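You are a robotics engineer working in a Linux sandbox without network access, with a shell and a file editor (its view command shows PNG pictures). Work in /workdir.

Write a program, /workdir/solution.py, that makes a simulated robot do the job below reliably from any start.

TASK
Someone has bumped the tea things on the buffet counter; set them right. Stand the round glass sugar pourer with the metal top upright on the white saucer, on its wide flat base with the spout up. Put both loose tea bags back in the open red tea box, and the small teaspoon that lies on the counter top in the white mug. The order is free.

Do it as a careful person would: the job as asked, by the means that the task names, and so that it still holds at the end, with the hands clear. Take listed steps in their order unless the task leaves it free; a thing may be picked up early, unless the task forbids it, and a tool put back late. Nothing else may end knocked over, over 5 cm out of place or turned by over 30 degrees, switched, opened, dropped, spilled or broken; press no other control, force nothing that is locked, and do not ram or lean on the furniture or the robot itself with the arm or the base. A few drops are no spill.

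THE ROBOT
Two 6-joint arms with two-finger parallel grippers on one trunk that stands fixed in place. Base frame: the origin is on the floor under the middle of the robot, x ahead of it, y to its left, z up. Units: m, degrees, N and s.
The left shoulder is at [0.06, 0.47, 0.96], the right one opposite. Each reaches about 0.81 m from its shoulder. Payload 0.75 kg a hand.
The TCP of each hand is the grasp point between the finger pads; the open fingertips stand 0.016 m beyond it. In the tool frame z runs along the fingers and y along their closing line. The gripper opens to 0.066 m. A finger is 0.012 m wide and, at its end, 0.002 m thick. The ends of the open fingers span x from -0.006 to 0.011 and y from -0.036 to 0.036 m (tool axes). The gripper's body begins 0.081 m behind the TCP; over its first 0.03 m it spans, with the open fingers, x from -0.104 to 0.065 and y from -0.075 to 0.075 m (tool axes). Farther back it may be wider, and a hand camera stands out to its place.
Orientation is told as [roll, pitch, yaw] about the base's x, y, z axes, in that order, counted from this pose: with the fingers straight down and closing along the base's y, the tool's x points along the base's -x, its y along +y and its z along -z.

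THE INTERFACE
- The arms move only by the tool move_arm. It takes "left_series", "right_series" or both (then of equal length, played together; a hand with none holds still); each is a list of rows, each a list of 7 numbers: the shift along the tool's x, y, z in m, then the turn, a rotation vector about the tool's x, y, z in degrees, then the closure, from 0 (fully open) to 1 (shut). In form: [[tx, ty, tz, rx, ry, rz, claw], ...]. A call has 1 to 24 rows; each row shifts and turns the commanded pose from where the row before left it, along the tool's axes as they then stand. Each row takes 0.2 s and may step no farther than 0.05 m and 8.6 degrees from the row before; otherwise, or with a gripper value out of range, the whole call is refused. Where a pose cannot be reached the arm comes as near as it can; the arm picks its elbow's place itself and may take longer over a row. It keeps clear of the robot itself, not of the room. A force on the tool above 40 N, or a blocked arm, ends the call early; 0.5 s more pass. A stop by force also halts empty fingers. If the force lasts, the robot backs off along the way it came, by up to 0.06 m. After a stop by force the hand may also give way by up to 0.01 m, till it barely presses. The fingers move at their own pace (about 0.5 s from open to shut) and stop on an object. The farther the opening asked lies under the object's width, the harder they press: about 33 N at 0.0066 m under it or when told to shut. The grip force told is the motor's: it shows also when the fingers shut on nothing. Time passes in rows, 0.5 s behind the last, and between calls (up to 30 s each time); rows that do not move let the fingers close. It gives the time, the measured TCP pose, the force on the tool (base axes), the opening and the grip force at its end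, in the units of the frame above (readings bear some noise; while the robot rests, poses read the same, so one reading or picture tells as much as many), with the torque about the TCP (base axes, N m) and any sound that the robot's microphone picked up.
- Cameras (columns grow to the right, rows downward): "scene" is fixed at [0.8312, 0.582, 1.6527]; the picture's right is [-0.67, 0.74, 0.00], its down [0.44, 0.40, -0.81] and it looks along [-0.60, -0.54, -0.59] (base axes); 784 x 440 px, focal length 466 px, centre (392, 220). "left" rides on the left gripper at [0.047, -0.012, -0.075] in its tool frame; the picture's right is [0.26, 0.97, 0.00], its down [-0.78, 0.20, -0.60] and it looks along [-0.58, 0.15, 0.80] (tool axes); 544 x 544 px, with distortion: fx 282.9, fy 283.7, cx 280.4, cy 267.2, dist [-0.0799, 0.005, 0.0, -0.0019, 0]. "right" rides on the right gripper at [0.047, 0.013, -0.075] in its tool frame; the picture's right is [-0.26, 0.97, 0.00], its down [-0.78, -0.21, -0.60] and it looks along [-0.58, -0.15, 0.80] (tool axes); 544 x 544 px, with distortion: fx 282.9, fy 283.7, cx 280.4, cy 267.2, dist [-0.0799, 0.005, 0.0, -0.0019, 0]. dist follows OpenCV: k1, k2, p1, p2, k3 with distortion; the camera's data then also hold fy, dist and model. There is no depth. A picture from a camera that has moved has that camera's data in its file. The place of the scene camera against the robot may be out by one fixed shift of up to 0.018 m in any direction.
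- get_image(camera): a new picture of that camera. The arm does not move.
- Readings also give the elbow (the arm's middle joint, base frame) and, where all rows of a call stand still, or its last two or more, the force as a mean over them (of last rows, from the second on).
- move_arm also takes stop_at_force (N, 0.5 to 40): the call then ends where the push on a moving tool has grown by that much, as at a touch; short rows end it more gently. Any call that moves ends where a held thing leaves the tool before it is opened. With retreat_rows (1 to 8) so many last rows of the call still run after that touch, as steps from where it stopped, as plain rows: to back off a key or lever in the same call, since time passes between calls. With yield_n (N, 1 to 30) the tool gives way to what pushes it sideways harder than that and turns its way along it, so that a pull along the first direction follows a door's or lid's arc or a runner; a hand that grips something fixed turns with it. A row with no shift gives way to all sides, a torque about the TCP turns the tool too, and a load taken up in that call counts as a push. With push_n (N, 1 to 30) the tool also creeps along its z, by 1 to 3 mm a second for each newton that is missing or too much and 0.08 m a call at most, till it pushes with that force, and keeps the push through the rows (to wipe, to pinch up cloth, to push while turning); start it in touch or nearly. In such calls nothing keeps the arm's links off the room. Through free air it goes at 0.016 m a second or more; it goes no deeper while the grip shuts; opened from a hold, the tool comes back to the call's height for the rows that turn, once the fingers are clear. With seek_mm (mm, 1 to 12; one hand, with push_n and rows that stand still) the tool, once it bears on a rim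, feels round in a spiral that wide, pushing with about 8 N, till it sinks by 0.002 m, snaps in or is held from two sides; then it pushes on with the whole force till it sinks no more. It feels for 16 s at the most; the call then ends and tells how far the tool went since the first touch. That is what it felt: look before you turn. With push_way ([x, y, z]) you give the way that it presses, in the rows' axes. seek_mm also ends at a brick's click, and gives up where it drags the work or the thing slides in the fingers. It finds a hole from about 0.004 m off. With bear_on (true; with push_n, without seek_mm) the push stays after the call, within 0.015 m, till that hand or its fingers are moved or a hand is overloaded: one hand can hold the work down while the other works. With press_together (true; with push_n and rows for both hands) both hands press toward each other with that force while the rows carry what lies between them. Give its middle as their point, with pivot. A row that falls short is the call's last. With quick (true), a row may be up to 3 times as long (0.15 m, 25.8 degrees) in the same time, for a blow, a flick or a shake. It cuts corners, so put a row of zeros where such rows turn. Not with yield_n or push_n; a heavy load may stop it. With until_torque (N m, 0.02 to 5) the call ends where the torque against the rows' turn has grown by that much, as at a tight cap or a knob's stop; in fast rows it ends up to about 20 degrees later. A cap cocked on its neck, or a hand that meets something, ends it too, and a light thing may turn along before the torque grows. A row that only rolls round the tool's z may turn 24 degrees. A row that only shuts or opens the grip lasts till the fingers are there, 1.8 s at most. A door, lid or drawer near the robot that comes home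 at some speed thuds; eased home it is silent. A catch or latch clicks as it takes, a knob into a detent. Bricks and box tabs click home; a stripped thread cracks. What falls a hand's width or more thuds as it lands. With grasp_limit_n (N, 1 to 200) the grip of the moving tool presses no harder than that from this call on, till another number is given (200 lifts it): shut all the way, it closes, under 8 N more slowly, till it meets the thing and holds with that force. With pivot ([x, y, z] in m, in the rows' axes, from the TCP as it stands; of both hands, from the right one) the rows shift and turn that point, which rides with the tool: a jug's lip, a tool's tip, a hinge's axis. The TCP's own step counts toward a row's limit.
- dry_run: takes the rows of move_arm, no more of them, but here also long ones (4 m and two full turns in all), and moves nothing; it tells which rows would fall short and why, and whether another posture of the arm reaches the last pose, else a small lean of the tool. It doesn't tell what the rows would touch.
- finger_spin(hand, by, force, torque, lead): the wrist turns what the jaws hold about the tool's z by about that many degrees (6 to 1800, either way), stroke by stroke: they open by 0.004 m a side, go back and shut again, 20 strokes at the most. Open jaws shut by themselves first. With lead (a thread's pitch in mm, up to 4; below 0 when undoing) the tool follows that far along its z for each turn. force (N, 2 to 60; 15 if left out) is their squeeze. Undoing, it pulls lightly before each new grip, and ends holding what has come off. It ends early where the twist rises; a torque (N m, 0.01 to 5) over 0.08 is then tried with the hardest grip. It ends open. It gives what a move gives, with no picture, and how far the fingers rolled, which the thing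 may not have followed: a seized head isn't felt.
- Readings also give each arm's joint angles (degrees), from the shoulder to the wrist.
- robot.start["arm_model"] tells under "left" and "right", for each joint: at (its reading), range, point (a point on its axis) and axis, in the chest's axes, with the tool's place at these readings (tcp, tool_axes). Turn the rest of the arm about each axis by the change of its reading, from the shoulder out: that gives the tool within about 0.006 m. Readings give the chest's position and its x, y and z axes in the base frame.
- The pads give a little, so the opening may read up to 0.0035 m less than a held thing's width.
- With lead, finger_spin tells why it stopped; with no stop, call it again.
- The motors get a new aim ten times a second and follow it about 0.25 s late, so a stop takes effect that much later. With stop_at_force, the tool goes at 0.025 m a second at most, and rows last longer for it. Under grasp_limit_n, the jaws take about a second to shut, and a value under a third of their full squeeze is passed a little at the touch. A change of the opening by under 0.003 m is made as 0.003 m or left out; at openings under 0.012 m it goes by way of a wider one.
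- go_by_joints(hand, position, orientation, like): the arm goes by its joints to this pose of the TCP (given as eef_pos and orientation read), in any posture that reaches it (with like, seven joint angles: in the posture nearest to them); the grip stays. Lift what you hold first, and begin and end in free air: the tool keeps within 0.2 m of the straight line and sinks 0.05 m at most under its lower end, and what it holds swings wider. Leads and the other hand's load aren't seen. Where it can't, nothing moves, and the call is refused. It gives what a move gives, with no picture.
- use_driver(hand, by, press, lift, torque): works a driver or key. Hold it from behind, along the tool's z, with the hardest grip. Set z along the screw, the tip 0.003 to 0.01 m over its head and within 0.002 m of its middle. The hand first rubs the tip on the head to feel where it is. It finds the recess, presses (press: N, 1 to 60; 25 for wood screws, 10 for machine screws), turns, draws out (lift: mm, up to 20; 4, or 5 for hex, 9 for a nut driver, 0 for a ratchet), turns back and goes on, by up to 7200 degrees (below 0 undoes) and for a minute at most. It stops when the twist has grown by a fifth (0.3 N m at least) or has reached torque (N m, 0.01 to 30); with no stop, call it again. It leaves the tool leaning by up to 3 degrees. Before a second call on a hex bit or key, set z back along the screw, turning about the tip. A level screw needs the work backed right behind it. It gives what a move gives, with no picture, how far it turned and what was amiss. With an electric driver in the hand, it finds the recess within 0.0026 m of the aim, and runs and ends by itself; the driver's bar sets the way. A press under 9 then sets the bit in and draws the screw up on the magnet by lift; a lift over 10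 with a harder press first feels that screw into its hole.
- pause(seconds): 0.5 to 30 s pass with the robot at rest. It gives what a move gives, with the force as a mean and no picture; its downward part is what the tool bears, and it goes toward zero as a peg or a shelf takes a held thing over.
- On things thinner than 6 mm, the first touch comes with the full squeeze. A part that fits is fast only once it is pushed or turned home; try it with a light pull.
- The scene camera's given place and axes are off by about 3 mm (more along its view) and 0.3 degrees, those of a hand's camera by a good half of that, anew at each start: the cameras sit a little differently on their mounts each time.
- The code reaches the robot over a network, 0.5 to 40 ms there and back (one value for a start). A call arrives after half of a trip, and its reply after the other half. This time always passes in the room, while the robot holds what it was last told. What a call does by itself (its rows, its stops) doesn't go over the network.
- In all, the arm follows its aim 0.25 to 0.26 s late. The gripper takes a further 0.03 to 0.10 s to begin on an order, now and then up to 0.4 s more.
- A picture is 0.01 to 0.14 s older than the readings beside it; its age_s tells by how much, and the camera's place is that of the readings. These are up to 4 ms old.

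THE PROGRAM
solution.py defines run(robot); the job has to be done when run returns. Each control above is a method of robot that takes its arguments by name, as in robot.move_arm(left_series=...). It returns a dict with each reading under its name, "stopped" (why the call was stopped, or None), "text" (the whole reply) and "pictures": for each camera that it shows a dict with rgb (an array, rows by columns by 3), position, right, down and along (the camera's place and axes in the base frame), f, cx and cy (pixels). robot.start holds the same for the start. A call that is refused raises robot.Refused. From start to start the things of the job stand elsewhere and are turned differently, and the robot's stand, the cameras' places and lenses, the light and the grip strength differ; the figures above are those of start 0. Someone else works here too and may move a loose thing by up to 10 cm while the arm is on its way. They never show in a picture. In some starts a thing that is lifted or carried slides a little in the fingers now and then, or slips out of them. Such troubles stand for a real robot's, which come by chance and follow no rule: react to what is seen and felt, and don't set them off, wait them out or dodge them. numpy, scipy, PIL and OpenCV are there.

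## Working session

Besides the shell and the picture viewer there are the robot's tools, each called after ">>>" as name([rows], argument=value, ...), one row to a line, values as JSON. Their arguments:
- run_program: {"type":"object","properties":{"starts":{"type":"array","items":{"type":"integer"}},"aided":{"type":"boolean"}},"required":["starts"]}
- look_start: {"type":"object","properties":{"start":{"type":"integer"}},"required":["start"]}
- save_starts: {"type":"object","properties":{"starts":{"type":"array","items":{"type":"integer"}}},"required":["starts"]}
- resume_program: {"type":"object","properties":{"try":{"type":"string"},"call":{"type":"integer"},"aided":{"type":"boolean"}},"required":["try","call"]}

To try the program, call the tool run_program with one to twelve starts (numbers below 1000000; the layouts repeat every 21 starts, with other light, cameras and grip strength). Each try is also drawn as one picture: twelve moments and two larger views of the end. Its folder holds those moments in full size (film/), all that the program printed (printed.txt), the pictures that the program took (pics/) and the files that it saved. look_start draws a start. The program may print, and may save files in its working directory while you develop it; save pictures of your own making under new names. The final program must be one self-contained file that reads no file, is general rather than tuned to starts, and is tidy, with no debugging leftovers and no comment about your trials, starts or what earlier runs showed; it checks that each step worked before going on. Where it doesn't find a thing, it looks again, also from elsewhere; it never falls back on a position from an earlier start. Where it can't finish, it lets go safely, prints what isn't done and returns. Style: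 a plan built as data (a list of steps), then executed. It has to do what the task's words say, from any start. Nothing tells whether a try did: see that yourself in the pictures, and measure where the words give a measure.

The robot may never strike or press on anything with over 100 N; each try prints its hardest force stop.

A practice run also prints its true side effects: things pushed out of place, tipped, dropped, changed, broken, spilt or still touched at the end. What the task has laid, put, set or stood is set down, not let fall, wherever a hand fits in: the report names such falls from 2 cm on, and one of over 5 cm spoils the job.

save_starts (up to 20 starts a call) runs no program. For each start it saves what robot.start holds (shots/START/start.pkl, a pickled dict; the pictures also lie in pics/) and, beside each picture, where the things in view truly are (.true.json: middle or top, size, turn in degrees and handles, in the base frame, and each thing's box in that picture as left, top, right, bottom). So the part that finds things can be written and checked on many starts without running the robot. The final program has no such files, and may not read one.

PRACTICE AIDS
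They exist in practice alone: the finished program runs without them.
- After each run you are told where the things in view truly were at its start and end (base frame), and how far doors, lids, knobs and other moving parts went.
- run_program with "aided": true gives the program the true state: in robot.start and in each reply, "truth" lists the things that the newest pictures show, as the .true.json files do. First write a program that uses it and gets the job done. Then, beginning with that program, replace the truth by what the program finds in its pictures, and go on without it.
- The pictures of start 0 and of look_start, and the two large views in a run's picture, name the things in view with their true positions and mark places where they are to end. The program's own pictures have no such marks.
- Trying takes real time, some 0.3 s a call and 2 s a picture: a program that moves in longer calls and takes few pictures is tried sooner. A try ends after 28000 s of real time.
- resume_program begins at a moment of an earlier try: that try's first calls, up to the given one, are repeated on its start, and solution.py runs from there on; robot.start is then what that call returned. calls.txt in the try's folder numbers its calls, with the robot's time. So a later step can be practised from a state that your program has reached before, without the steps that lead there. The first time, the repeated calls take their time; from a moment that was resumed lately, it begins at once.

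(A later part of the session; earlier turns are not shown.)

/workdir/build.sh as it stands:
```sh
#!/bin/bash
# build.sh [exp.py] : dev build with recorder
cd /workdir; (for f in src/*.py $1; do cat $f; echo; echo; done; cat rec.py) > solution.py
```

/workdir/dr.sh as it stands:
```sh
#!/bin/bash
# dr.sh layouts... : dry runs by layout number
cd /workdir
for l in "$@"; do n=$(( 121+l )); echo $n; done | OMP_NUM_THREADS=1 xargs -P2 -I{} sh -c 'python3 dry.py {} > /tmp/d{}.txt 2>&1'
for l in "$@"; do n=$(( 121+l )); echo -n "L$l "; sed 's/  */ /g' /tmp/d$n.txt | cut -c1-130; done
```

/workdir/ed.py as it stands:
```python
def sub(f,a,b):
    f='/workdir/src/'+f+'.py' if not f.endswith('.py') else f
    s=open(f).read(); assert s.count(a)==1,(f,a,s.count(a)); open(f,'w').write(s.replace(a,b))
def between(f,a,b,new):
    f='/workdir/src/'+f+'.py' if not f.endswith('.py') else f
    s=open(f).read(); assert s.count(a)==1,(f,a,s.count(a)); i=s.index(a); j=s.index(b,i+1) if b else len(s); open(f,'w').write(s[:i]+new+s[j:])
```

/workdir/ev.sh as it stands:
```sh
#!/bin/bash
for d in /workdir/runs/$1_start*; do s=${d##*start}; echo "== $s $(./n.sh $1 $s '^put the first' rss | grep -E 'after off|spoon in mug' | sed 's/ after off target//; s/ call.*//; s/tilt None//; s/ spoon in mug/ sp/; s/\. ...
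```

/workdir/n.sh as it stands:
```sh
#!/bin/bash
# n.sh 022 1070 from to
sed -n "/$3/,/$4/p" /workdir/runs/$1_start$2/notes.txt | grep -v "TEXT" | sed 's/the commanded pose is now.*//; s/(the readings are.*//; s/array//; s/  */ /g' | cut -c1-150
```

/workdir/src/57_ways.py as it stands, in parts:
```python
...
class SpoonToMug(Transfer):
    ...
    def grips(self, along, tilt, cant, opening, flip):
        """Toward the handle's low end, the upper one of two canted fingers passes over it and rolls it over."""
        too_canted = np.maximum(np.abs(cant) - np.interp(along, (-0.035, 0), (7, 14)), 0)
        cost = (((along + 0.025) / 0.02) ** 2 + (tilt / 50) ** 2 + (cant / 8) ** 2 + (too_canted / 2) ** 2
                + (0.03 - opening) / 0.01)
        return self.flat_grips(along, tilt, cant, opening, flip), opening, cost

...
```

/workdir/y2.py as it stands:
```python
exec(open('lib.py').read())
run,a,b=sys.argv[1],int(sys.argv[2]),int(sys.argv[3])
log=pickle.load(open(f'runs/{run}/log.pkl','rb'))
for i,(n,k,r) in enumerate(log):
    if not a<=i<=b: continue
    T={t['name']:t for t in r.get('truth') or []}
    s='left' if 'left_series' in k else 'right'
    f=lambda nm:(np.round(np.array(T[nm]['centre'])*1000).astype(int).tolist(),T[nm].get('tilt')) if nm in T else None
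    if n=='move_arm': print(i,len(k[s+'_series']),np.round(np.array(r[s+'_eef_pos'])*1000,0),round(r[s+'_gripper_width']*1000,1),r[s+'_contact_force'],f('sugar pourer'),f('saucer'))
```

>>> run_program(starts=[8414,8419,8435,8440,8456,8461,8409,8420], aided=true)

```text
start 8414: the program ran to its end; ended at 495 s after 212 calls; force stops 0; side effects: none; picture: runs/032_start8414/film.png
truly, at the start (base frame, m): sugar pourer middle [0.546, -0.042, 0.93], turned 178.0 degrees; saucer middle [0.445, 0.03, 0.91], turned -1.0 degrees; tea bag middle [0.409, 0.178, 0.905], turned -47.0 degrees; tea box middle [0.53, 0.171, 0.939], turned 3.0 degrees; tea bag middle [0.346, 0.323, 0.905], turned -90.0 degrees; teaspoon middle [0.41, -0.093, 0.907], turned 178.0 degrees; mug middle [0.441, -0.198, 0.947], turned -47.0 degrees; walnut half middle [0.422, 0.519, 0.975], turned -80.0 degrees; walnut half middle [0.413, 0.521, 0.962], turned -161.0 degrees; walnut half middle [0.403, 0.569, 0.965], turned -100.0 degrees; walnut half middle [0.4, 0.588, 0.974], turned -170.0 degrees; prune middle [0.422, 0.411, 0.957], turned -145.0 degrees; walnut half middle [0.414, 0.531, 0.949], turned 124.0 degrees; walnut half middle [0.431, 0.565, 0.969], turned 132.0 degrees; walnut half middle [0.431, 0.545, 0.96], turned -43.0 degrees; prune middle [0.409, 0.387, 0.948], turned -106.0 degrees
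truly, at the end (base frame, m): sugar pourer middle [0.442, 0.031, 0.974], turned -112.0 degrees; saucer middle [0.442, 0.029, 0.91], turned 1.0 degrees; tea box middle [0.53, 0.171, 0.939], turned 3.0 degrees; tea bag middle [0.487, 0.165, 0.934]; teaspoon middle [0.445, -0.2, 0.971], turned 130.0 degrees; mug middle [0.441, -0.198, 0.947], turned -47.0 degrees; walnut half middle [0.422, 0.519, 0.975], turned -80.0 degrees; walnut half middle [0.413, 0.521, 0.962], turned -161.0 degrees; walnut half middle [0.4, 0.588, 0.974], turned -170.0 degrees; walnut half middle [0.403, 0.569, 0.965], turned -100.0 degrees; prune middle [0.422, 0.411, 0.957], turned -145.0 degrees; walnut half middle [0.431, 0.565, 0.969], turned 132.0 degrees; walnut half middle [0.431, 0.545, 0.96], turned -43.0 degrees; prune middle [0.409, 0.387, 0.948], turned -106.0 degrees; walnut half middle [0.449, 0.517, 0.962], turned -169.0 degrees; walnut half middle [0.409, 0.565, 0.951], turned 97.0 degrees

start 8419: the program ran to its end; ended at 646 s after 273 calls; force stops 0; side effects: none; picture: runs/032_start8419/film.png
truly, at the start (base frame, m): sugar pourer middle [0.499, 0.055, 0.931], turned 173.0 degrees; saucer middle [0.358, 0.146, 0.91], turned -1.0 degrees; tea bag middle [0.368, 0.274, 0.905], turned 70.0 degrees; tea box middle [0.591, 0.271, 0.939], turned 113.0 degrees; tea bag middle [0.324, 0.362, 0.905], turned 44.0 degrees; teaspoon middle [0.392, 0.0, 0.907], turned 177.0 degrees; mug middle [0.376, -0.106, 0.947], turned 141.0 degrees; prune middle [0.395, 0.493, 0.948], turned -110.0 degrees; prune middle [0.41, 0.516, 0.957], turned -149.0 degrees; prune middle [0.4, 0.473, 0.932], turned -51.0 degrees; prune middle [0.411, 0.524, 0.941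], turned -159.0 degrees; prune spoon middle [0.45, 0.431, 0.962], turned -82.0 degrees; prune middle [0.437, 0.534, 0.95], turned -178.0 degrees; prune middle [0.439, 0.495, 0.941], turned 177.0 degrees; prune middle [0.449, 0.512, 0.948], turned 175.0 degrees; prune middle [0.43, 0.448, 0.929], turned 10.0 degrees
truly, at the end (base frame, m): sugar pourer middle [0.413, 0.195, 0.974], turned -127.0 degrees; saucer middle [0.411, 0.191, 0.91], turned -1.0 degrees; tea box middle [0.591, 0.271, 0.939], turned 113.0 degrees; mug middle [0.376, -0.106, 0.947], turned 141.0 degrees; prune middle [0.395, 0.493, 0.948], turned -110.0 degrees; prune middle [0.41, 0.516, 0.957], turned -149.0 degrees; prune middle [0.4, 0.473, 0.932], turned -51.0 degrees; prune middle [0.411, 0.524, 0.941], turned -159.0 degrees; prune spoon middle [0.45, 0.431, 0.962], turned -82.0 degrees; prune middle [0.403, 0.503, 0.929], turned -107.0 degrees; prune middle [0.437, 0.534, 0.95], turned -178.0 degrees; prune middle [0.439, 0.495, 0.941], turned 177.0 degrees; prune middle [0.449, 0.512, 0.948], turned 175.0 degrees; prune middle [0.43, 0.448, 0.929], turned 10.0 degrees; walnut half middle [0.418, 0.624, 0.975], turned -84.0 degrees; handled bowl middle [0.444, 0.444, 0.937], turned -88.0 degrees
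A try to put the first tea bag in the tea box was given up: the saucer is not where it was.

start 8435: the program ran to its end; ended at 440 s after 177 calls; force stops 0; side effects: none; picture: runs/032_start8435/film.png
truly, at the start (base frame, m): sugar pourer middle [0.546, -0.042, 0.93], turned 178.0 degrees; saucer middle [0.445, 0.03, 0.91], turned -1.0 degrees; tea bag middle [0.409, 0.178, 0.905], turned -47.0 degrees; tea box middle [0.53, 0.171, 0.939], turned 3.0 degrees; tea bag middle [0.346, 0.323, 0.905], turned -90.0 degrees; teaspoon middle [0.41, -0.093, 0.907], turned 178.0 degrees; mug middle [0.441, -0.198, 0.947], turned -47.0 degrees; walnut half middle [0.422, 0.519, 0.975], turned -80.0 degrees; walnut half middle [0.413, 0.521, 0.962], turned -161.0 degrees; walnut half middle [0.403, 0.569, 0.965], turned -100.0 degrees; walnut half middle [0.4, 0.588, 0.974], turned -170.0 degrees; prune middle [0.422, 0.411, 0.957], turned -145.0 degrees; walnut half middle [0.414, 0.531, 0.949], turned 124.0 degrees; walnut half middle [0.431, 0.565, 0.969], turned 132.0 degrees; walnut half middle [0.431, 0.545, 0.96], turned -43.0 degrees; prune middle [0.409, 0.387, 0.948], turned -106.0 degrees
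truly, at the end (base frame, m): sugar pourer middle [0.445, 0.031, 0.974], turned -114.0 degrees; saucer middle [0.443, 0.03, 0.91], turned 0.0 degrees; tea bag middle [0.508, 0.158, 0.928]; tea box middle [0.53, 0.171, 0.939], turned 3.0 degrees; tea bag middle [0.517, 0.16, 0.949]; teaspoon middle [0.444, -0.2, 0.97], turned 123.0 degrees; mug middle [0.441, -0.198, 0.947], turned -47.0 degrees; walnut half middle [0.422, 0.519, 0.975], turned -80.0 degrees; walnut half middle [0.413, 0.521, 0.962], turned -161.0 degrees; walnut half middle [0.4, 0.588, 0.974], turned -170.0 degrees; walnut half middle [0.403, 0.569, 0.965], turned -100.0 degrees; prune middle [0.422, 0.411, 0.957], turned -145.0 degrees; walnut half middle [0.431, 0.565, 0.969], turned 132.0 degrees; prune middle [0.409, 0.387, 0.948], turned -106.0 degrees; walnut half middle [0.431, 0.545, 0.96], turned -43.0 degrees; walnut half middle [0.449, 0.517, 0.962], turned -169.0 degrees

start 8440: the program ran to its end; ended at 467 s after 216 calls; force stops 0; side effects: none; picture: runs/032_start8440/film.png
truly, at the start (base frame, m): sugar pourer middle [0.499, 0.055, 0.931], turned 173.0 degrees; saucer middle [0.358, 0.146, 0.91], turned -1.0 degrees; tea bag middle [0.368, 0.274, 0.905], turned 70.0 degrees; tea box middle [0.591, 0.271, 0.939], turned 113.0 degrees; tea bag middle [0.324, 0.362, 0.905], turned 44.0 degrees; teaspoon middle [0.392, 0.0, 0.907], turned 177.0 degrees; mug middle [0.376, -0.106, 0.947], turned 141.0 degrees; prune middle [0.395, 0.493, 0.948], turned -110.0 degrees; prune middle [0.41, 0.516, 0.957], turned -149.0 degrees; prune middle [0.4, 0.473, 0.932], turned -51.0 degrees; prune middle [0.411, 0.524, 0.941], turned -159.0 degrees; prune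 spoon middle [0.45, 0.431, 0.962], turned -82.0 degrees; prune middle [0.403, 0.503, 0.929], turned -107.0 degrees; prune middle [0.437, 0.534, 0.95], turned -178.0 degrees; prune middle [0.439, 0.495, 0.941], turned 177.0 degrees; prune middle [0.449, 0.512, 0.948], turned 175.0 degrees
truly, at the end (base frame, m): sugar pourer middle [0.356, 0.142, 0.974], turned -140.0 degrees; saucer middle [0.358, 0.146, 0.91], turned -2.0 degrees; tea box middle [0.591, 0.271, 0.939], turned 113.0 degrees; teaspoon middle [0.389, -0.108, 0.965], turned -108.0 degrees; mug middle [0.376, -0.106, 0.947], turned 141.0 degrees; prune middle [0.395, 0.493, 0.948], turned -110.0 degrees; prune middle [0.41, 0.516, 0.957], turned -149.0 degrees; prune middle [0.4, 0.473, 0.932], turned -51.0 degrees; prune middle [0.411, 0.524, 0.941], turned -159.0 degrees; prune spoon middle [0.45, 0.431, 0.962], turned -82.0 degrees; prune middle [0.403, 0.503, 0.929], turned -107.0 degrees; prune middle [0.437, 0.534, 0.95], turned -178.0 degrees; prune middle [0.439, 0.495, 0.941], turned 177.0 degrees; prune middle [0.449, 0.512, 0.948], turned 175.0 degrees; prune middle [0.43, 0.448, 0.929], turned 10.0 degrees; handled bowl middle [0.444, 0.444, 0.937], turned -88.0 degrees

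start 8456: the program ran to its end; ended at 672 s after 281 calls; force stops 5, the hardest at 40 N; side effects: none; picture: runs/032_start8456/film.png
truly, at the start (base frame, m): sugar pourer middle [0.546, -0.042, 0.93], turned 178.0 degrees; saucer middle [0.445, 0.03, 0.91], turned -1.0 degrees; tea bag middle [0.409, 0.178, 0.905], turned -47.0 degrees; tea box middle [0.53, 0.171, 0.939], turned 3.0 degrees; tea bag middle [0.346, 0.323, 0.905], turned -90.0 degrees; teaspoon middle [0.41, -0.093, 0.907], turned 178.0 degrees; mug middle [0.441, -0.198, 0.947], turned -47.0 degrees; walnut half middle [0.422, 0.519, 0.975], turned -80.0 degrees; walnut half middle [0.413, 0.521, 0.962], turned -161.0 degrees; walnut half middle [0.403, 0.569, 0.965], turned -100.0 degrees; walnut half middle [0.4, 0.588, 0.974], turned -170.0 degrees; prune middle [0.422, 0.411, 0.957], turned -145.0 degrees; walnut half middle [0.414, 0.531, 0.949], turned 124.0 degrees; walnut half middle [0.431, 0.565, 0.969], turned 132.0 degrees; walnut half middle [0.431, 0.545, 0.96], turned -43.0 degrees; prune middle [0.409, 0.387, 0.948], turned -106.0 degrees
truly, at the end (base frame, m): sugar pourer middle [0.447, 0.027, 0.974], turned -79.0 degrees; saucer middle [0.444, 0.03, 0.91], turned -1.0 degrees; tea bag middle [0.53, 0.162, 0.949]; tea box middle [0.53, 0.171, 0.939], turned 3.0 degrees; tea bag middle [0.517, 0.159, 0.929]; teaspoon middle [0.448, -0.192, 0.97], turned 141.0 degrees; mug middle [0.441, -0.198, 0.947], turned -47.0 degrees; walnut half middle [0.422, 0.519, 0.975], turned -80.0 degrees; walnut half middle [0.413, 0.521, 0.962], turned -161.0 degrees; walnut half middle [0.4, 0.588, 0.974], turned -170.0 degrees; walnut half middle [0.403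, 0.569, 0.965], turned -100.0 degrees; prune middle [0.422, 0.411, 0.957], turned -145.0 degrees; walnut half middle [0.431, 0.565, 0.969], turned 132.0 degrees; walnut half middle [0.431, 0.545, 0.96], turned -43.0 degrees; prune middle [0.409, 0.387, 0.948], turned -106.0 degrees; walnut half middle [0.449, 0.517, 0.962], turned -169.0 degrees
A try to stand the sugar pourer on the saucer was given up: the left arm stopped: stopped in row 3 (left hand): the force on the tool passed its limit at 40 N (the readings are from after the stop); the commanded pose is now the measured one.

start 8461: the program ran to its end; ended at 840 s after 362 calls; force stops 0; side effects: none; picture: runs/032_start8461/film.png
truly, at the start (base frame, m): sugar pourer middle [0.499, 0.055, 0.931], turned 173.0 degrees; saucer middle [0.358, 0.146, 0.91], turned -1.0 degrees; tea bag middle [0.368, 0.274, 0.905], turned 70.0 degrees; tea box middle [0.591, 0.271, 0.939], turned 113.0 degrees; tea bag middle [0.324, 0.362, 0.905], turned 44.0 degrees; teaspoon middle [0.392, 0.0, 0.907], turned 177.0 degrees; mug middle [0.376, -0.106, 0.947], turned 141.0 degrees; prune middle [0.395, 0.493, 0.948], turned -110.0 degrees; prune middle [0.41, 0.516, 0.957], turned -149.0 degrees; prune middle [0.4, 0.473, 0.932], turned -51.0 degrees; prune middle [0.411, 0.524, 0.941], turned -159.0 degrees; prune spoon middle [0.45, 0.431, 0.962], turned -82.0 degrees; prune middle [0.403, 0.503, 0.929], turned -107.0 degrees; prune middle [0.437, 0.534, 0.95], turned -178.0 degrees; prune middle [0.439, 0.495, 0.941], turned 177.0 degrees; prune middle [0.449, 0.512, 0.948], turned 175.0 degrees
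truly, at the end (base frame, m): sugar pourer middle [0.362, 0.147, 0.974], turned -128.0 degrees; saucer middle [0.358, 0.146, 0.91], turned -1.0 degrees; tea box middle [0.591, 0.271, 0.939], turned 113.0 degrees; teaspoon middle [0.389, -0.14, 0.971], turned 89.0 degrees; mug middle [0.376, -0.106, 0.947], turned 141.0 degrees; prune middle [0.395, 0.493, 0.948], turned -110.0 degrees; prune middle [0.41, 0.516, 0.957], turned -149.0 degrees; prune middle [0.4, 0.473, 0.932], turned -51.0 degrees; prune middle [0.411, 0.524, 0.941], turned -159.0 degrees; prune spoon middle [0.45, 0.431, 0.962], turned -82.0 degrees; prune middle [0.403, 0.503, 0.929], turned -107.0 degrees; prune middle [0.437, 0.534, 0.95], turned -178.0 degrees; prune middle [0.439, 0.495, 0.941], turned 177.0 degrees; prune middle [0.449, 0.512, 0.948], turned 175.0 degrees; prune middle [0.43, 0.448, 0.929], turned 10.0 degrees; walnut half middle [0.418, 0.624, 0.975], turned -84.0 degrees
A try to put the teaspoon in the mug was given up: the left arm stopped: stopped in row 4 (left hand): the held thing left the tool; the commanded pose is now the measured one.
A try to stand the sugar pourer on the saucer was given up: the left arm stopped: stopped in row 8 (left hand): the held thing left the tool; the commanded pose is now the measured one.
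A try to stand the sugar pourer on the saucer was given up: the left arm stopped: stopped in row 10 (left hand): the held thing left the tool; the commanded pose is now the measured one.

start 8409: the program ran to its end; ended at 765 s after 318 calls; force stops 0; side effects: none; picture: runs/032_start8409/film.png
truly, at the start (base frame, m): sugar pourer middle [0.583, -0.133, 0.931], turned 14.0 degrees; saucer middle [0.447, -0.041, 0.91], turned -179.0 degrees; tea bag middle [0.421, 0.101, 0.905], turned -66.0 degrees; tea box middle [0.632, 0.084, 0.939], turned -3.0 degrees; tea bag middle [0.389, 0.276, 0.905], turned -147.0 degrees; teaspoon middle [0.42, -0.13, 0.907], turned -152.0 degrees; mug middle [0.443, -0.282, 0.947], turned -77.0 degrees; walnut half middle [0.472, 0.511, 0.974], turned -176.0 degrees; walnut half middle [0.474, 0.492, 0.965], turned -105.0 degrees; walnut half middle [0.488, 0.44, 0.975], turned -85.0 degrees; walnut half middle [0.479, 0.443, 0.962], turned -167.0 degrees; walnut half middle [0.486, 0.545, 0.977], turned -156.0 degrees; walnut half middle [0.476, 0.538, 0.965], turned -13.0 degrees; walnut half middle [0.479, 0.486, 0.951], turned 92.0 degrees; walnut half middle [0.501, 0.484, 0.969], turned 126.0 degrees; walnut half middle [0.481, 0.452, 0.949], turned 119.0 degrees
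truly, at the end (base frame, m): sugar pourer middle [0.448, -0.043, 0.974], turned -56.0 degrees; saucer middle [0.447, -0.04, 0.91], turned -178.0 degrees; tea box middle [0.631, 0.084, 0.939], turned -3.0 degrees; tea bag middle [0.679, 0.095, 0.937]; teaspoon middle [0.451, -0.285, 0.972], turned 120.0 degrees; mug middle [0.443, -0.282, 0.947], turned -77.0 degrees; walnut half middle [0.472, 0.511, 0.974], turned -176.0 degrees; walnut half middle [0.474, 0.492, 0.965], turned -105.0 degrees; walnut half middle [0.488, 0.44, 0.975], turned -85.0 degrees; walnut half middle [0.479, 0.443, 0.962], turned -167.0 degrees; walnut half middle [0.486, 0.545, 0.977], turned -156.0 degrees; walnut half middle [0.476, 0.538, 0.965], turned -13.0 degrees; walnut half middle [0.479, 0.486, 0.951], turned 92.0 degrees; walnut half middle [0.501, 0.484, 0.969], turned 126.0 degrees; walnut half middle [0.477, 0.587, 0.978], turned 21.0 degrees; walnut half middle [0.499, 0.465, 0.96], turned -48.0 degrees
A try to put the teaspoon in the mug was given up: the teaspoon needs another grip.
A try to stand the sugar pourer on the saucer was given up: the right arm stopped: stopped in row 10 (right hand): the held thing left the tool; the commanded pose is now the measured one.

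start 8420: the program ran to its end; ended at 675 s after 274 calls; force stops 0; side effects: none; picture: runs/032_start8420/film.png
truly, at the start (base frame, m): sugar pourer middle [0.615, -0.058, 0.93], turned 162.0 degrees; saucer middle [0.487, -0.02, 0.91], turned -95.0 degrees; tea bag middle [0.457, 0.098, 0.905], turned -101.0 degrees; tea box middle [0.612, 0.09, 0.939], turned -5.0 degrees; tea bag middle [0.451, 0.247, 0.905], turned -107.0 degrees; teaspoon middle [0.556, -0.139, 0.907], turned 169.0 degrees; mug middle [0.405, -0.241, 0.947], turned -93.0 degrees; walnut half middle [0.542, 0.521, 0.974], turned -179.0 degrees; walnut half middle [0.543, 0.502, 0.965], turned -108.0 degrees; walnut half middle [0.554, 0.45, 0.975], turned -88.0 degrees; walnut half middle [0.545, 0.454, 0.962], turned -170.0 degrees; walnut half middle [0.547, 0.548, 0.965], turned -16.0 degrees; walnut half middle [0.548, 0.497, 0.951], turned 89.0 degrees; walnut half middle [0.548, 0.463, 0.949], turned 116.0 degrees; walnut half middle [0.558, 0.555, 0.977], turned -159.0 degrees; walnut half middle [0.569, 0.494, 0.969], turned 123.0 degrees
truly, at the end (base frame, m): sugar pourer middle [0.484, -0.013, 0.974], turned -75.0 degrees; saucer middle [0.486, -0.017, 0.91], turned -92.0 degrees; tea box middle [0.612, 0.09, 0.939], turned -5.0 degrees; tea bag middle [0.574, 0.109, 0.929]; teaspoon middle [0.422, -0.222, 0.969], turned 167.0 degrees; mug middle [0.405, -0.241, 0.947], turned -93.0 degrees; walnut half middle [0.542, 0.521, 0.974], turned -179.0 degrees; walnut half middle [0.543, 0.502, 0.965], turned -108.0 degrees; walnut half middle [0.554, 0.45, 0.975], turned -88.0 degrees; walnut half middle [0.545, 0.454, 0.962], turned -170.0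 degrees; walnut half middle [0.547, 0.548, 0.965], turned -16.0 degrees; walnut half middle [0.548, 0.497, 0.951], turned 89.0 degrees; walnut half middle [0.558, 0.555, 0.977], turned -159.0 degrees; walnut half middle [0.569, 0.494, 0.969], turned 123.0 degrees; walnut half middle [0.567, 0.475, 0.96], turned -51.0 degrees; walnut half middle [0.552, 0.598, 0.978], turned 18.0 degrees
```

```bash
cd /workdir; ./ev.sh 032; python3 x9.py 32
```

```text
== 8409  [ 34 -5 -30]  [ 35 -5 -30]  sp 0.0315 [ 8 -25 72] tilt 69 [ 6 6 64] tilt 0 [ 1 -3 64] tilt 0
TROUBLE the teaspoon needs another grip 101
 STOPPED call 185 stopped in row 10 (right hand): the held thing left the tool; 
TROUBLE the right arm stopped: stopped in row 10 (right hand): the held thing left the tool; 
== 8414  [-16 -2 -31]  [-16 -2 -31]  sp 0.064 [ 20 -11 71] tilt 67 [ 8 -6 64] tilt 0 [ 0 2 64] tilt 0
== 8419  [ -8 20 -29]  [ -7 20 -29]  sp 0.0298 [ -3 -16 70] tilt 66 [ 0 -6 64] tilt 0 [ 2 4 64] tilt 0
 MOVED saucer [53. 45. 0.] call 35
TROUBLE the saucer is not where it was 37
 find saucer 2.16 (([0.418, 0.19 , 0.9 ]), 0) [0.0698 0. ]
== 8420  [ 1 3 -27]  [ 1 2 -27]  [-3 7 64] tilt 0 [ 7 0 64] tilt 0 sp 0.035 [16 3 69] tilt 66 [-2 4 64] tilt 0
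 find second tea bag 2.11 (([0.478, 0.192, 0.9 ]), 167) [0.0576 5.1682]
== 8435  [-21 -12 -9]  [-22 -13 -11]  sp 0.0432 [ 18 -11 70] tilt 66 [ 2 1 64] tilt 0
== 8440  [ 4 -8 -29]  [ 4 -8 -29]  sp 0.0465 [-5 11 65] tilt 57 [ 3 7 64] tilt 0 [-2 -4 64] tilt 0
 STOPPED call 113 stopped in row 3 (left hand): the held thing left the tool; 
TROUBLE the left arm stopped: stopped in row 3 (left hand): the held thing left the tool; 
== 8456  [-14 -11 -10]  [-13 -12 -10]  sp 0.0663 [23 -2 70] tilt 66 [-6 7 64] tilt 0 [ 3 -3 64] tilt 0
 STOPPED call 131 stopped in row 4 (left hand): the force on the tool passed its limit at 40 N 
 STOPPED call 132 stopped in row 3 (left hand): the force on the tool passed its limit at 40 N 
 STOPPED call 133 stopped in row 3 (left hand): the force on the tool passed its limit at 40 N 
TROUBLE the left arm stopped: stopped in row 3 (left hand): the force on the tool passed its limit a
 STOPPED call 135 stopped in row 4 (left hand): the force on the tool passed its limit at 40 N 
 STOPPED call 136 stopped in row 4 (left hand): the force on the tool passed its limit at 40 N 
FAULT the left arm stopped: stopped in row 3 (left hand): the force on the tool passed its limit at 
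== 8461  [ 3 -9 -27]  [ 3 -9 -28]  sp 0.0073 sp 0.0171 [ -5 -22 71] tilt 69 [-8 -3 64] tilt 0 [ 4 1 64] tilt 0
 STOPPED call 95 stopped in row 4 (left hand): the held thing left the tool; 
TROUBLE the left arm stopped: stopped in row 4 (left hand): the held thing left the tool; 
 STOPPED call 179 stopped in row 8 (left hand): the held thing left the tool; 
TROUBLE the left arm stopped: stopped in row 8 (left hand): the held thing left the tool; 
 STOPPED call 235 stopped in row 10 (left hand): the held thing left the tool; 
TROUBLE the left arm stopped: stopped in row 10 (left hand): the held thing left the tool; 
032 8420 161 cant 3 tilt -28 f1 al -45 side -1.3 z 5.0 pop 0.2 w 7.2 t 5 6 open w6.9 z0.991 moved 30 t66
032 8409 154 cant -3 tilt -4 f1 al -42 side 3.7 z 3.9 pop 0.2 w 7.2 t 0 3 open w7.2 z0.977 moved 11 t69
032 8409 98 cant -4 tilt -34 f1 al 12 side 4.3 z 6.3 pop -0.1 w 4.3 t 16 6 open w4.3 z0.909 moved 2 t0
032 8461 147 cant -5 tilt -15 f1 al -36 side 3.1 z 3.3 pop 0.1 w 6.7 t 18 13 open w6.8 z0.984 moved 13 t69
032 8419 135 cant -8 tilt -15 f1 al -43 side -0.6 z 4.9 pop 0.3 w 7.2 t 18 10 open w7.2 z0.978 moved 9 t66
032 8461 92 cant -8 tilt -14 f1 al -45 side 0.9 z 3.5 pop 0.2 w 7.0 t 0 4 LOST +3 moved 2
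032 8440 104 cant -9 tilt -13 f1 al -42 side 2.0 z 3.7 pop 5.7 w 1.0 t 0 77 LOST +9 moved 17
032 8456 95 cant -9 tilt -6 f1 al -25 side -0.9 z 5.4 pop -0.4 w 6.1 t 0 2 open w6.1 z0.987 moved 18 t66
032 8435 96 cant -10 tilt -7 f1 al -27 side 0.2 z 3.5 pop 0.0 w 6.3 t 0 0 open w6.3 z0.985 moved 16 t66
032 8414 102 cant -11 tilt -7 f1 al -26 side 0.7 z 4.3 pop -0.3 w 6.1 t 0 0 open w6.1 z0.987 moved 17 t67
```

```bash
cd /workdir && ./n.sh 032 8456 '^stand the' FAULT | head -60
```

```text
stand the sugar pourer on the saucer 111
 plan right PourerToSaucer 34.8 [ 0.043 -26.567 -20.842 0.003 -80.431 0. ] 0
 plan left PourerToSaucer 23.4 [ 0.045 52.944 -1.209 0.003 -49.685 180. ] 0
 gripgap 0.9 [-33. 50. 50. -52. 57. 77.]
 find sugar pourer 1.41 (([ 0.543, -0.055, 0.931]), 94) [0.0088 3.1729]
 neighbour saucer 1.78 0.33 [0.07 0.06 0.07]
 confirm sugar pourer 0.2006 [0.0059 1.5774]
 find sugar pourer 2.17 (([ 0.544, -0.048, 0.931]), 91) [0.0017 3.0548]
 down [ 0.1 -0. -0.6] [ 8.3 -5.2 6.6] 49
 shut 0.0534 6.5 [ 0.3 0.4 -1.7]
 swing [ 0.05 -0.005 0.0008 -54.5664 21.8317] elbow [49, 43, 45, 46, 45, 43]
 lifted true-expected [ 5. -1. -10.] tilt 14 op 0.053
 release 1.0 [-85.946 -51.573] el 79
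 viewpoint 18.15 [-0.0234 0.0009 0.017 -7.249 2.7222 2.7873]
 STOPPED call 131 stopped in row 4 (left hand): the force on the tool passed its limit at 40 N 
 STOPPED call 132 stopped in row 3 (left hand): the force on the tool passed its limit at 40 N 
 STOPPED call 133 stopped in row 3 (left hand): the force on the tool passed its limit at 40 N 
TROUBLE the left arm stopped: stopped in row 3 (left hand): the force on the tool passed its limit at 40 N 
 free place [0.5886 0.0617 0.9675] [ 0.5388 -0.0458 0.9675] [ 0.1184 17.0997]
 STOPPED call 135 stopped in row 4 (left hand): the force on the tool passed its limit at 40 N 
 STOPPED call 136 stopped in row 4 (left hand): the force on the tool passed its limit at 40 N 
 set [ 2.1 -2.3 20.3] 0.0534 [10.6 -6. 13.6]
 set true-expected [ -8. 16. -18.] tilt 5 op 0.0534
FAULT the left arm stopped: stopped in row 3 (left hand): the force on the tool passed its limit at 40 N 
stand the sugar pourer on the saucer 188
 plan left PourerToSaucer 2.0 [ 0.05 -45.925 0.074 0.012 -37.009 0. ] 0
 gripgap 40.7 [-38. 31. 63. 1. 40. -1.]
 viewpoint 9.2 [-0.0353 0.0426 0.0078 -1.4169 8.5434 5.3146]
 find sugar pourer 2.05 (([0.578, 0.075, 0.968]), 17) [0.0014 0. ]
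 confirm sugar pourer 0.2828 [0.0009 0. ]
 down [ 0.6 -0.6 0.2] [ 5.5 -2.8 6.8] 62
 shut 0.0541 6.2 [-0.3 -1.3 -1.7]
 swing [ 0.008 -0.0082 -0.003 -44.2099 -0.3211] elbow [63, 61, 60, 58, 57, 55]
 lifted true-expected [ 1. 5. -17.] tilt 2 op 0.0541
 release 0.6 [-37.006 -41.219] el 77
 viewpoint 13.0203 [-0.048 0.1229 0.0011 3.6286 2.8681 -2.1517]
 find saucer 1.81 (([0.442, 0.027, 0.9 ]), 0) [0.0005 0. ]
 above true-expected [ 1. 5. -20.] tilt 4 op 0.0537
 confirm saucer 0.4216 [0.0002 0. ]
 set [ 2.9 -1.7 18.1] 0.0541 [ 7.5 -9.2 15.4]
 set true-expected [ -2. 7. -17.] tilt 4 op 0.0541
 check view [-0.39 0.39 0.83] 0.22 0.9091
 find saucer 1.66 (([0.442, 0.027, 0.9 ]), 0) [0.0005 0. ]
 find sugar pourer 1.77 (([0.436, 0.034, 0.974]), 0) [0.0092 0. ]
 stands [-6.1537 7.3973 74.5 ]
 after off target [-6. 7. 64.] tilt 0 call 219
centre the sugar pourer on the saucer 220
 plan left PourerToWell 0.9 [ 0.051 -27.98 -0.087 0.011 -50.758 0. ] 0
 gripgap 75.4 [-49. 25. 65. -1. 62. 2.]
 find sugar pourer 1.84 (([0.437, 0.033, 0.974]), 0) [0.0019 0. ]
 confirm sugar pourer 0.2902 [0.0014 0. ]
 down [-0.5 -0.6 2.6] [ 3.9 -4.8 7.3] 63
 shut 0.0537 19.3 [ 0.1 -0.9 2.6]
 lifted true-expected [ 2. 4. -1.] tilt 0 op 0.0537
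 set [ 0.6 -0.3 -0.3] 0.0537 [ 18.2 -22.1 6.9]
 set true-expected [ 1. 5. -0.] tilt 0 op 0.0537
 check view [-0.4 0.4 0.82] 0.22 0.9545
 find saucer 1.89 (([0.442, 0.027, 0.9 ]), 0) [0.0004 0. ]
 find sugar pourer 1.83 (([0.446, 0.023, 0.974]), 0) [0.0049 0. ]
 stands [ 3.5309 -3.9579 74.5 ]
```

```bash
cd /workdir && python3 y2.py 032_start8456 124 144; cat src/30_arm.py | sed -n 1,215p
```

```text
124 6 [540.   6. 929.] 66.0 [8.3, -5.2, 6.6] ([546, -42, 930], 93) ([445, 30, 910], 0)
125 2 [540.   7. 928.] 53.4 [-9.4, 6.9, 2.4] ([546, -42, 930], 93) ([445, 30, 910], 0)
126 2 [540.   7. 928.] 53.4 [-10.9, 6.3, 2.1] ([546, -42, 930], 93) ([445, 30, 910], 0)
127 24 [ 535.  -37. 1036.] 53.4 [10.1, -8.0, -8.6] ([544, -47, 979], 14) ([445, 30, 910], 0)
128 2 [ 536.  -37. 1040.] 53.4 [16.8, -12.9, -5.6] ([545, -47, 983], 15) ([445, 30, 910], 0)
129 5 [ 536.  -37. 1040.] 53.4 [17.0, -12.9, -5.4] ([545, -47, 983], 14) ([445, 30, 910], 0)
130 2 [ 536.  -37. 1040.] 53.0 [0.8, -1.1, -12.6] ([545, -46, 982], 14) ([445, 30, 910], 0)
131 22 [ 535.  -36. 1038.] 53.0 [-16.4, 14.8, -8.1] ([544, -45, 981], 14) ([445, 30, 910], 0)
132 24 [ 536.  -35. 1034.] 53.0 [-10.9, 9.8, -6.4] ([545, -44, 976], 14) ([445, 30, 910], 0)
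133 24 [ 536.  -35. 1033.] 53.0 [-10.8, 10.0, -6.7] ([546, -43, 975], 13) ([445, 30, 910], 0)
134 2 [ 536.  -35. 1033.] 53.4 [-0.8, 0.3, 0.1] ([546, -43, 975], 13) ([445, 30, 910], 0)
135 24 [ 536.  -34. 1030.] 53.4 [-10.7, 9.6, -4.6] ([546, -42, 973], 13) ([445, 30, 910], 0)
136 24 [ 534.  -32. 1030.] 53.4 [-3.8, 3.6, -1.5] ([544, -41, 973], 13) ([445, 30, 910], 0)
137 24 [ 527.  -27. 1101.] 53.4 [2.2, -2.9, -12.2] ([539, -34, 1041], 12) ([445, 30, 910], 0)
138 24 [ 513.  -14. 1173.] 53.4 [16.5, -13.8, -0.6] ([527, -19, 1108], 11) ([445, 30, 910], 0)
139 24 [ 531.   38. 1192.] 53.4 [20.9, -17.4, 3.8] ([546, 34, 1127], 10) ([445, 30, 910], 0)
140 24 [ 550.   88. 1177.] 53.4 [-0.7, 0.6, 2.0] ([565, 86, 1110], 8) ([445, 30, 910], 0)
141 24 [ 566.   77. 1106.] 53.4 [-11.3, 5.9, -5.8] ([575, 80, 1038], 2) ([445, 30, 910], 0)
142 22 [ 575.   70. 1047.] 53.4 [-12.3, 5.7, -4.2] ([578, 76, 979], 3) ([445, 30, 910], 0)
143 3 [ 575.   70. 1049.] 53.4 [-20.8, 14.0, -10.3] ([579, 76, 980], 3) ([445, 30, 910], 0)
144 3 [ 578.   69. 1049.] 53.4 [-21.0, 14.8, -10.8] ([582, 75, 981], 4) ([445, 30, 910], 0)
# ---------------------------------------------------------------- arms

FULL_OPENING = 0.066
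FINGERTIP = 0.016
STRETCHED = 56      # the elbow's angle below which the joints' friction reads as a large force
# One finger as two convex parts, in tool axes, with y counted outward from its tip's inner face.
FINGER_PARTS = (
    np.array([[x, y, z] for z, xs, ys in ((FINGERTIP, (-0.0045, 0.01), (0.0, 0.003)),
                                          (-0.055, (-0.027, 0.023), (0.007, 0.031))) for x in xs for y in ys]),
    np.array([[0.018 + 0.011 * math.cos(a), y, -0.052 + 0.011 * math.sin(a)]
              for a in np.radians(np.arange(0, 360, 45)) for y in (0.004, 0.025)]
             + [[x, y, -0.08] for x in (-0.027, 0.022) for y in (0.004, 0.025)]),
)


def finger_points(opening, count):
    """Point sets that fill the convex parts of both fingers."""
    for part, sign in itertools.product(FINGER_PARTS, (-1, 1)):
        corners = (part + [0, opening / 2, 0]) * [1, sign, 1]
        first, second = np.triu_indices(len(corners), 1)
        shares = np.linspace(0, 1, count)[:, None, None]
        yield (corners[first] * (1 - shares) + corners[second] * shares).reshape(-1, 3)


class Trouble(Exception):
    """Something did not go as planned."""


class Arm:
    """One arm. Poses and joints given to it are true ones: it allows for the joints' offsets, sag and friction."""

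    def __init__(self, robot, side):
        self.robot, self.side = robot, side
        start = robot.start
        model = start["arm_model"][side]
        self.chain = Chain(np.add(start["chest position"], model["point"][1]))
        self.signs = np.array([1, 1, 1, 1, 1, 1] if model["axis"][0][2] > 0 else [-1, 1, 1, -1, 1, -1])
        self.offsets = np.zeros(6)
        self.trim = np.zeros(6)
        self.claw = 0.0
        self.read(start)
        self.aim = self.reading.copy()
        self.home = self.reading.copy()
        self.lens = View(start["pictures"][side])
        self.mount = self.chain.pose(self.reading).inverse() @ self.lens.pose

    def read(self, reply):
        side = self.side
        self.reply = reply
        axes = Rotation.from_euler("xyz", reply[side + "_orientation"], degrees=True).as_matrix() @ DOWNWARD
        coarse = np.delete(reply[side + "_joint angles"], 2) * self.signs
        fine = self.chain.solve(Pose(np.array(reply[side + "_eef_pos"]), axes))
        self.reading = fine if np.abs(fine - coarse).max() < 0.6 else coarse
        self.opening = reply[side + "_gripper_width"]
        self.force = np.array(reply[side + "_contact_force"])  #dbg

    @property
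    def joints(self):
        return self.reading + self.offsets

    @property
    def tool(self):
        return self.chain.pose(self.joints)

    def beyond_limits(self, q):
        return np.maximum(JOINT_LOW - q + self.offsets, q - self.offsets - JOINT_HIGH).max(-1)

    def leaning(self, place, lean, roll):
        """Pose at a place with the fingers leaning away from the shoulder and rolled about their length."""
        place = np.asarray(place, float)
        return Pose(place, rot_z(bearing(place - self.chain.shoulder)) @ rot_y(-lean) @ DOWNWARD @ rot_z(roll))

    def line(self, goal, start=None):
        """Joints along the straight way to a pose."""
        start = start or self.tool
        distance, angle = start.gap(goal)
        parts = max(1, math.ceil(distance / 0.012), math.ceil(angle / 4))
        path = np.array([self.chain.solve(start.toward(goal, k / parts)) for k in range(parts + 1)])
        if self.beyond_limits(path[1:]).max() > 4 or np.abs(np.diff(path, axis=0)).max() > 30:
            raise Trouble(f"the {self.side} arm cannot go straight there")
        return path[1:]

    def dead_band(self, q):
        """Middle and half width of the range in which each joint comes to rest about its command."""
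        tool, _, points = self.chain.links(q)
        reach = (np.array([points[2], points[3], tool.p]) - self.chain.shoulder) @ rot_z(q[0])[:, 0]
        load = reach @ [7.52, 9.94, 3.14]
        return (np.array([0, 0.14 + 0.15 * load, 0.5, 0, 0, 0]),
                np.array([0.14, 0.45 + 0.09 * load, 0.42, 0.11, 0.2, 0.18]))

    def commands(self, path):
        """Motor commands that make the soft joints follow a path of true joints."""
        held, command = self.joints, self.aim
        for q in path:
            middle, width = self.dead_band(q)
            moving = np.abs(q - held) > 0.07
            command = np.where(moving, q - self.offsets - middle + width * np.sign(q - held) + self.trim, command)
            command[2] = max(command[2], JOINT_LOW[2] - 3)
            held = np.where(moving, q, held)
            yield command

    def timed(self, start, path, speed):
        """The path resampled to one point a row, starting and ending gently; speed is the share of the limit."""
        path = np.array([start, *path])
        poses = [self.chain.pose(q) for q in path]
        gaps = np.array([a.gap(b) for a, b in zip(poses, poses[1:])])
        length = np.r_[0, np.cumsum(np.max(np.c_[gaps / [0.036, 7.0], np.abs(np.diff(path, axis=0)) / 10], 1) + 1e-6)]
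        rows = math.ceil(length[-1] / speed * 1.2)
        time = np.arange(1, rows + 1) / rows
        done = length[-1] * (time - 0.6 * np.sin(2 * np.pi * time) / (2 * np.pi) * min(1, 4 / rows))
        return np.array([np.interp(done, length, joint) for joint in path.T]).T

    def send(self, commands, still=0, **options):
        """Play commands; raises Trouble if the robot stops early."""
        rows, aims, last = [], [], self.aim
        for command in commands:
            distance, angle = self.chain.pose(last).gap(self.chain.pose(command))
            parts = max(1, math.ceil(distance / 0.044), math.ceil(angle / 7.8))
            aims += [last + (command - last) * k / parts for k in range(1, parts + 1)]
            last = command
        aims += [last] * still
        for before, after in zip([self.aim] + aims, aims):
            step = self.chain.pose(before).inverse() @ self.chain.pose(after)
            rows.append([*step.p.tolist(), *np.degrees(turn_of(step.R)).tolist(), self.claw])
        for first in range(0, len(rows), 24):
            try:
                reply = self.robot.move_arm(**{self.side + "_series": rows[first:first + 24]}, **options)
            except self.robot.Refused as refusal:
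                raise Trouble(f"the {self.side} arm refused a move: {refusal}") from refusal
            self.read(reply)
            if reply["stopped"]:
                self.aim = self.reading.copy()
                raise Trouble(f"the {self.side} arm stopped: {reply['stopped']}")
            self.aim = aims[min(first + 24, len(aims)) - 1]

    def follow(self, *paths, speed=1.0, still=0):
        """Go along paths of joints; go on if stopped by a stretched elbow's friction or a load that slid a bit."""
        starts = [self.joints] + [path[-1] for path in paths]
        rows = np.concatenate([self.timed(start, path, speed) for start, path in zip(starts, paths)])
        opening, patience = self.opening, 8
        while True:
            try:
                return self.send(list(self.commands(rows)), still)
            except Trouble:
                reason, reached = self.reply["stopped"] or "", np.abs(rows - self.joints).max(1).argmin()
                friction = "force" in reason and self.reading[2] < STRETCHED
                slid = "left the tool" in reason and self.opening > 0.85 * opening
                rows, patience = rows[reached:], patience - (1 if reached else 3)
                if patience < 0 or not (friction or slid):
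                    raise
                rows = self.timed(self.joints, rows, min(speed, 0.1) if friction else speed)

    def go_through(self, *poses, speed):
        """Go along straight lines from pose to pose, and come to rest."""
        path = np.concatenate([self.line(goal, start) for start, goal in zip((self.tool,) + poses, poses)])
        self.follow(path, speed=speed, still=2)

    def rise(self, height, way=UP):
        """Raise the hand: along a straight line, or by the shoulder where it cannot go straight."""
        try:
            path = self.line(self.tool.moved(height * way))
        except Trouble:
            reach = np.linalg.norm(self.tool.p - self.chain.shoulder)
            path = np.linspace(self.joints, self.joints - [0, math.degrees(height / reach), 0, 0, 0, 0], 9)[1:]
        self.follow(path, speed=0.3)

    def synchronise(self):
        """Give the motors a command that is known exactly, at the present place."""
        aim = self.reading - self.dead_band(self.reading)[0]
        pose = self.chain.pose(aim)
        angles = Rotation.from_matrix(pose.R @ DOWNWARD).as_euler("xyz", degrees=True)
        with contextlib.suppress(self.robot.Refused):
            self.read(self.robot.go_by_joints(hand=self.side, position=pose.p.tolist(), orientation=angles.tolist(),
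                                              like=self.reply[self.side + "_joint angles"]))
        self.aim = aim

    def settle(self, goal, tolerance=0.0015, tries=4):
        """Correct small errors in free air; returns the distance that is left."""
        q = self.chain.solve(goal)
        for _ in range(tries):
            distance, angle = self.tool.gap(goal)
            if distance < tolerance and angle < 1.0:
                break
            self.follow([q], speed=0.15, still=1)
            self.trim = np.clip(self.trim + 0.6 * (q - self.joints), -1.2, 1.2)
        return self.tool.gap(goal)[0]

    def set_opening(self, opening, still=0, **options):
        """Order the fingers to an opening; without rows of their own they go there during the next move."""
        self.claw = float(np.clip(1 - opening / FULL_OPENING, 0, 1))
        self.opening = opening
        self.send([], still, **options)

    def shut(self, force):
        """Close the fingers till they come to rest."""
        for _ in range(4):
            before = self.opening
            with contextlib.suppress(Trouble):
                self.set_opening(0, still=2, grasp_limit_n=force)
            if before - self.opening < 0.001:
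                break

    def eye(self, load=None):
        """The hand camera in the tool's axes, with the fingers and a load masked."""
        eye = copy.copy(self.lens)
        eye.pose = self.mount
        eye.free = ~eye.covered([*finger_points(self.opening, 6), *([] if load is None else [load])], 12)
        return eye

    def look(self, load=None):
        view = View(self.robot.get_image(camera=self.side)["pictures"][self.side])
        joints = self.chain.solve(view.pose @ self.mount.inverse())
        view.joints = joints if np.abs(joints - self.reading).max() < 2 else self.reading
        view.side, view.mount, view.free = self.side, self.mount, self.eye(load).free
        return view
```

```bash
cd /workdir && python3 - <<'E'
from ed import *
sub('57_ways','''        too_canted = np.maximum(np.abs(cant) - np.interp(along, (-0.035, 0), (7, 14)), 0)
''','''        safe_cant = np.interp(along, (-0.045, 0), (5, 14)) + np.interp(tilt, (3, 10), (3, 0))
        too_canted = np.maximum(np.abs(cant) - safe_cant, 0)
''')
sub('57_ways',"(too_canted / 2) ** 2\n","too_canted ** 2\n")
E
./build.sh; ONLY=teaspoon G='plan|TROUBLE|FAULT|free|gripgap' ./dr.sh 14 19 18 0 12 6 8 9
```

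```text
L14 == 135 18s
 plan right SpoonToMug 11.8 [ -0.028 4.874 10.843 0.03 180. ] 0
 plan left SpoonToMug 22.8 [ -0.013 43.29 11.334 0.03 180. ] 0
 gripgap 6.3 [ 49. 44. 50. -11. 91. 51.]
L19 == 140 17s
 plan right SpoonToMug 16.9 [ -0.045 30.682 5.355 0.03 180. ] 0
 plan left SpoonToMug 8.5 [ -0.029 6.744 9.769 0.03 180. ] 0
 gripgap 15.7 [-52. 46. 47. -1. 76. -49.]
L18 == 139 9s
 plan right SpoonToMug 6.0 [ -0.034 -15.478 -10.321 0.026 180. ] 0
 gripgap 9.1 [ 59. 38. 61. -18. 75. -138.]
L0 == 121 10s
 plan right SpoonToMug 5.2 [ -0.035 -9.541 10.033 0.03 180. ] 0
 gripgap 10.5 [50. 38. 61. 0. 95. 48.]
L12 == 133 10s
 plan right SpoonToMug 6.0 [ -0.04 3.168 9.147 0.03 180. ] 0
 gripgap 10.5 [51. 40. 56. -8. 88. 49.]
L6 == 127 10s
 plan right SpoonToMug 5.4 [ -0.035 6.938 -7.967 0.03 180. ] 0
 gripgap 13.5 [ 29. 22. 88. -6. 79. -161.]
L8 == 129 11s
 plan right SpoonToMug 2.0 [ -0.03 -26.1 -0.287 0.03 0. ] 0
 gripgap 31.8 [ 46. 14. 103. -16. 84. 145.]
L9 A try to put the teaspoon in the mug was given up: the teaspoon needs another grip.
== 130 22s
 plan right SpoonToMug 23.4 [ 0.012 34.035 1.574 0.03 180. ] 0
 plan left SpoonToMug 243.3 [ 0.014 9.753 13.989 0.017 0. ] 0
 gripgap 10.6 [ 50. 12. 109. -28. 30. 43.]
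TROUBLE the teaspoon needs another grip 13
 free place [ 0.3702 -0.2446 0.903 ] [ 0.4211 -0.1248 0.903 ] [ 0.1301 119.9833]
FAULT the teaspoon needs another grip
 plan right SpoonToMug 3.4 [ -0.037 -36.837 -4.684 0.03 180. ] 0
 gripgap 15.3 [ 11. -1. 128. 48. 50. 71.]
```

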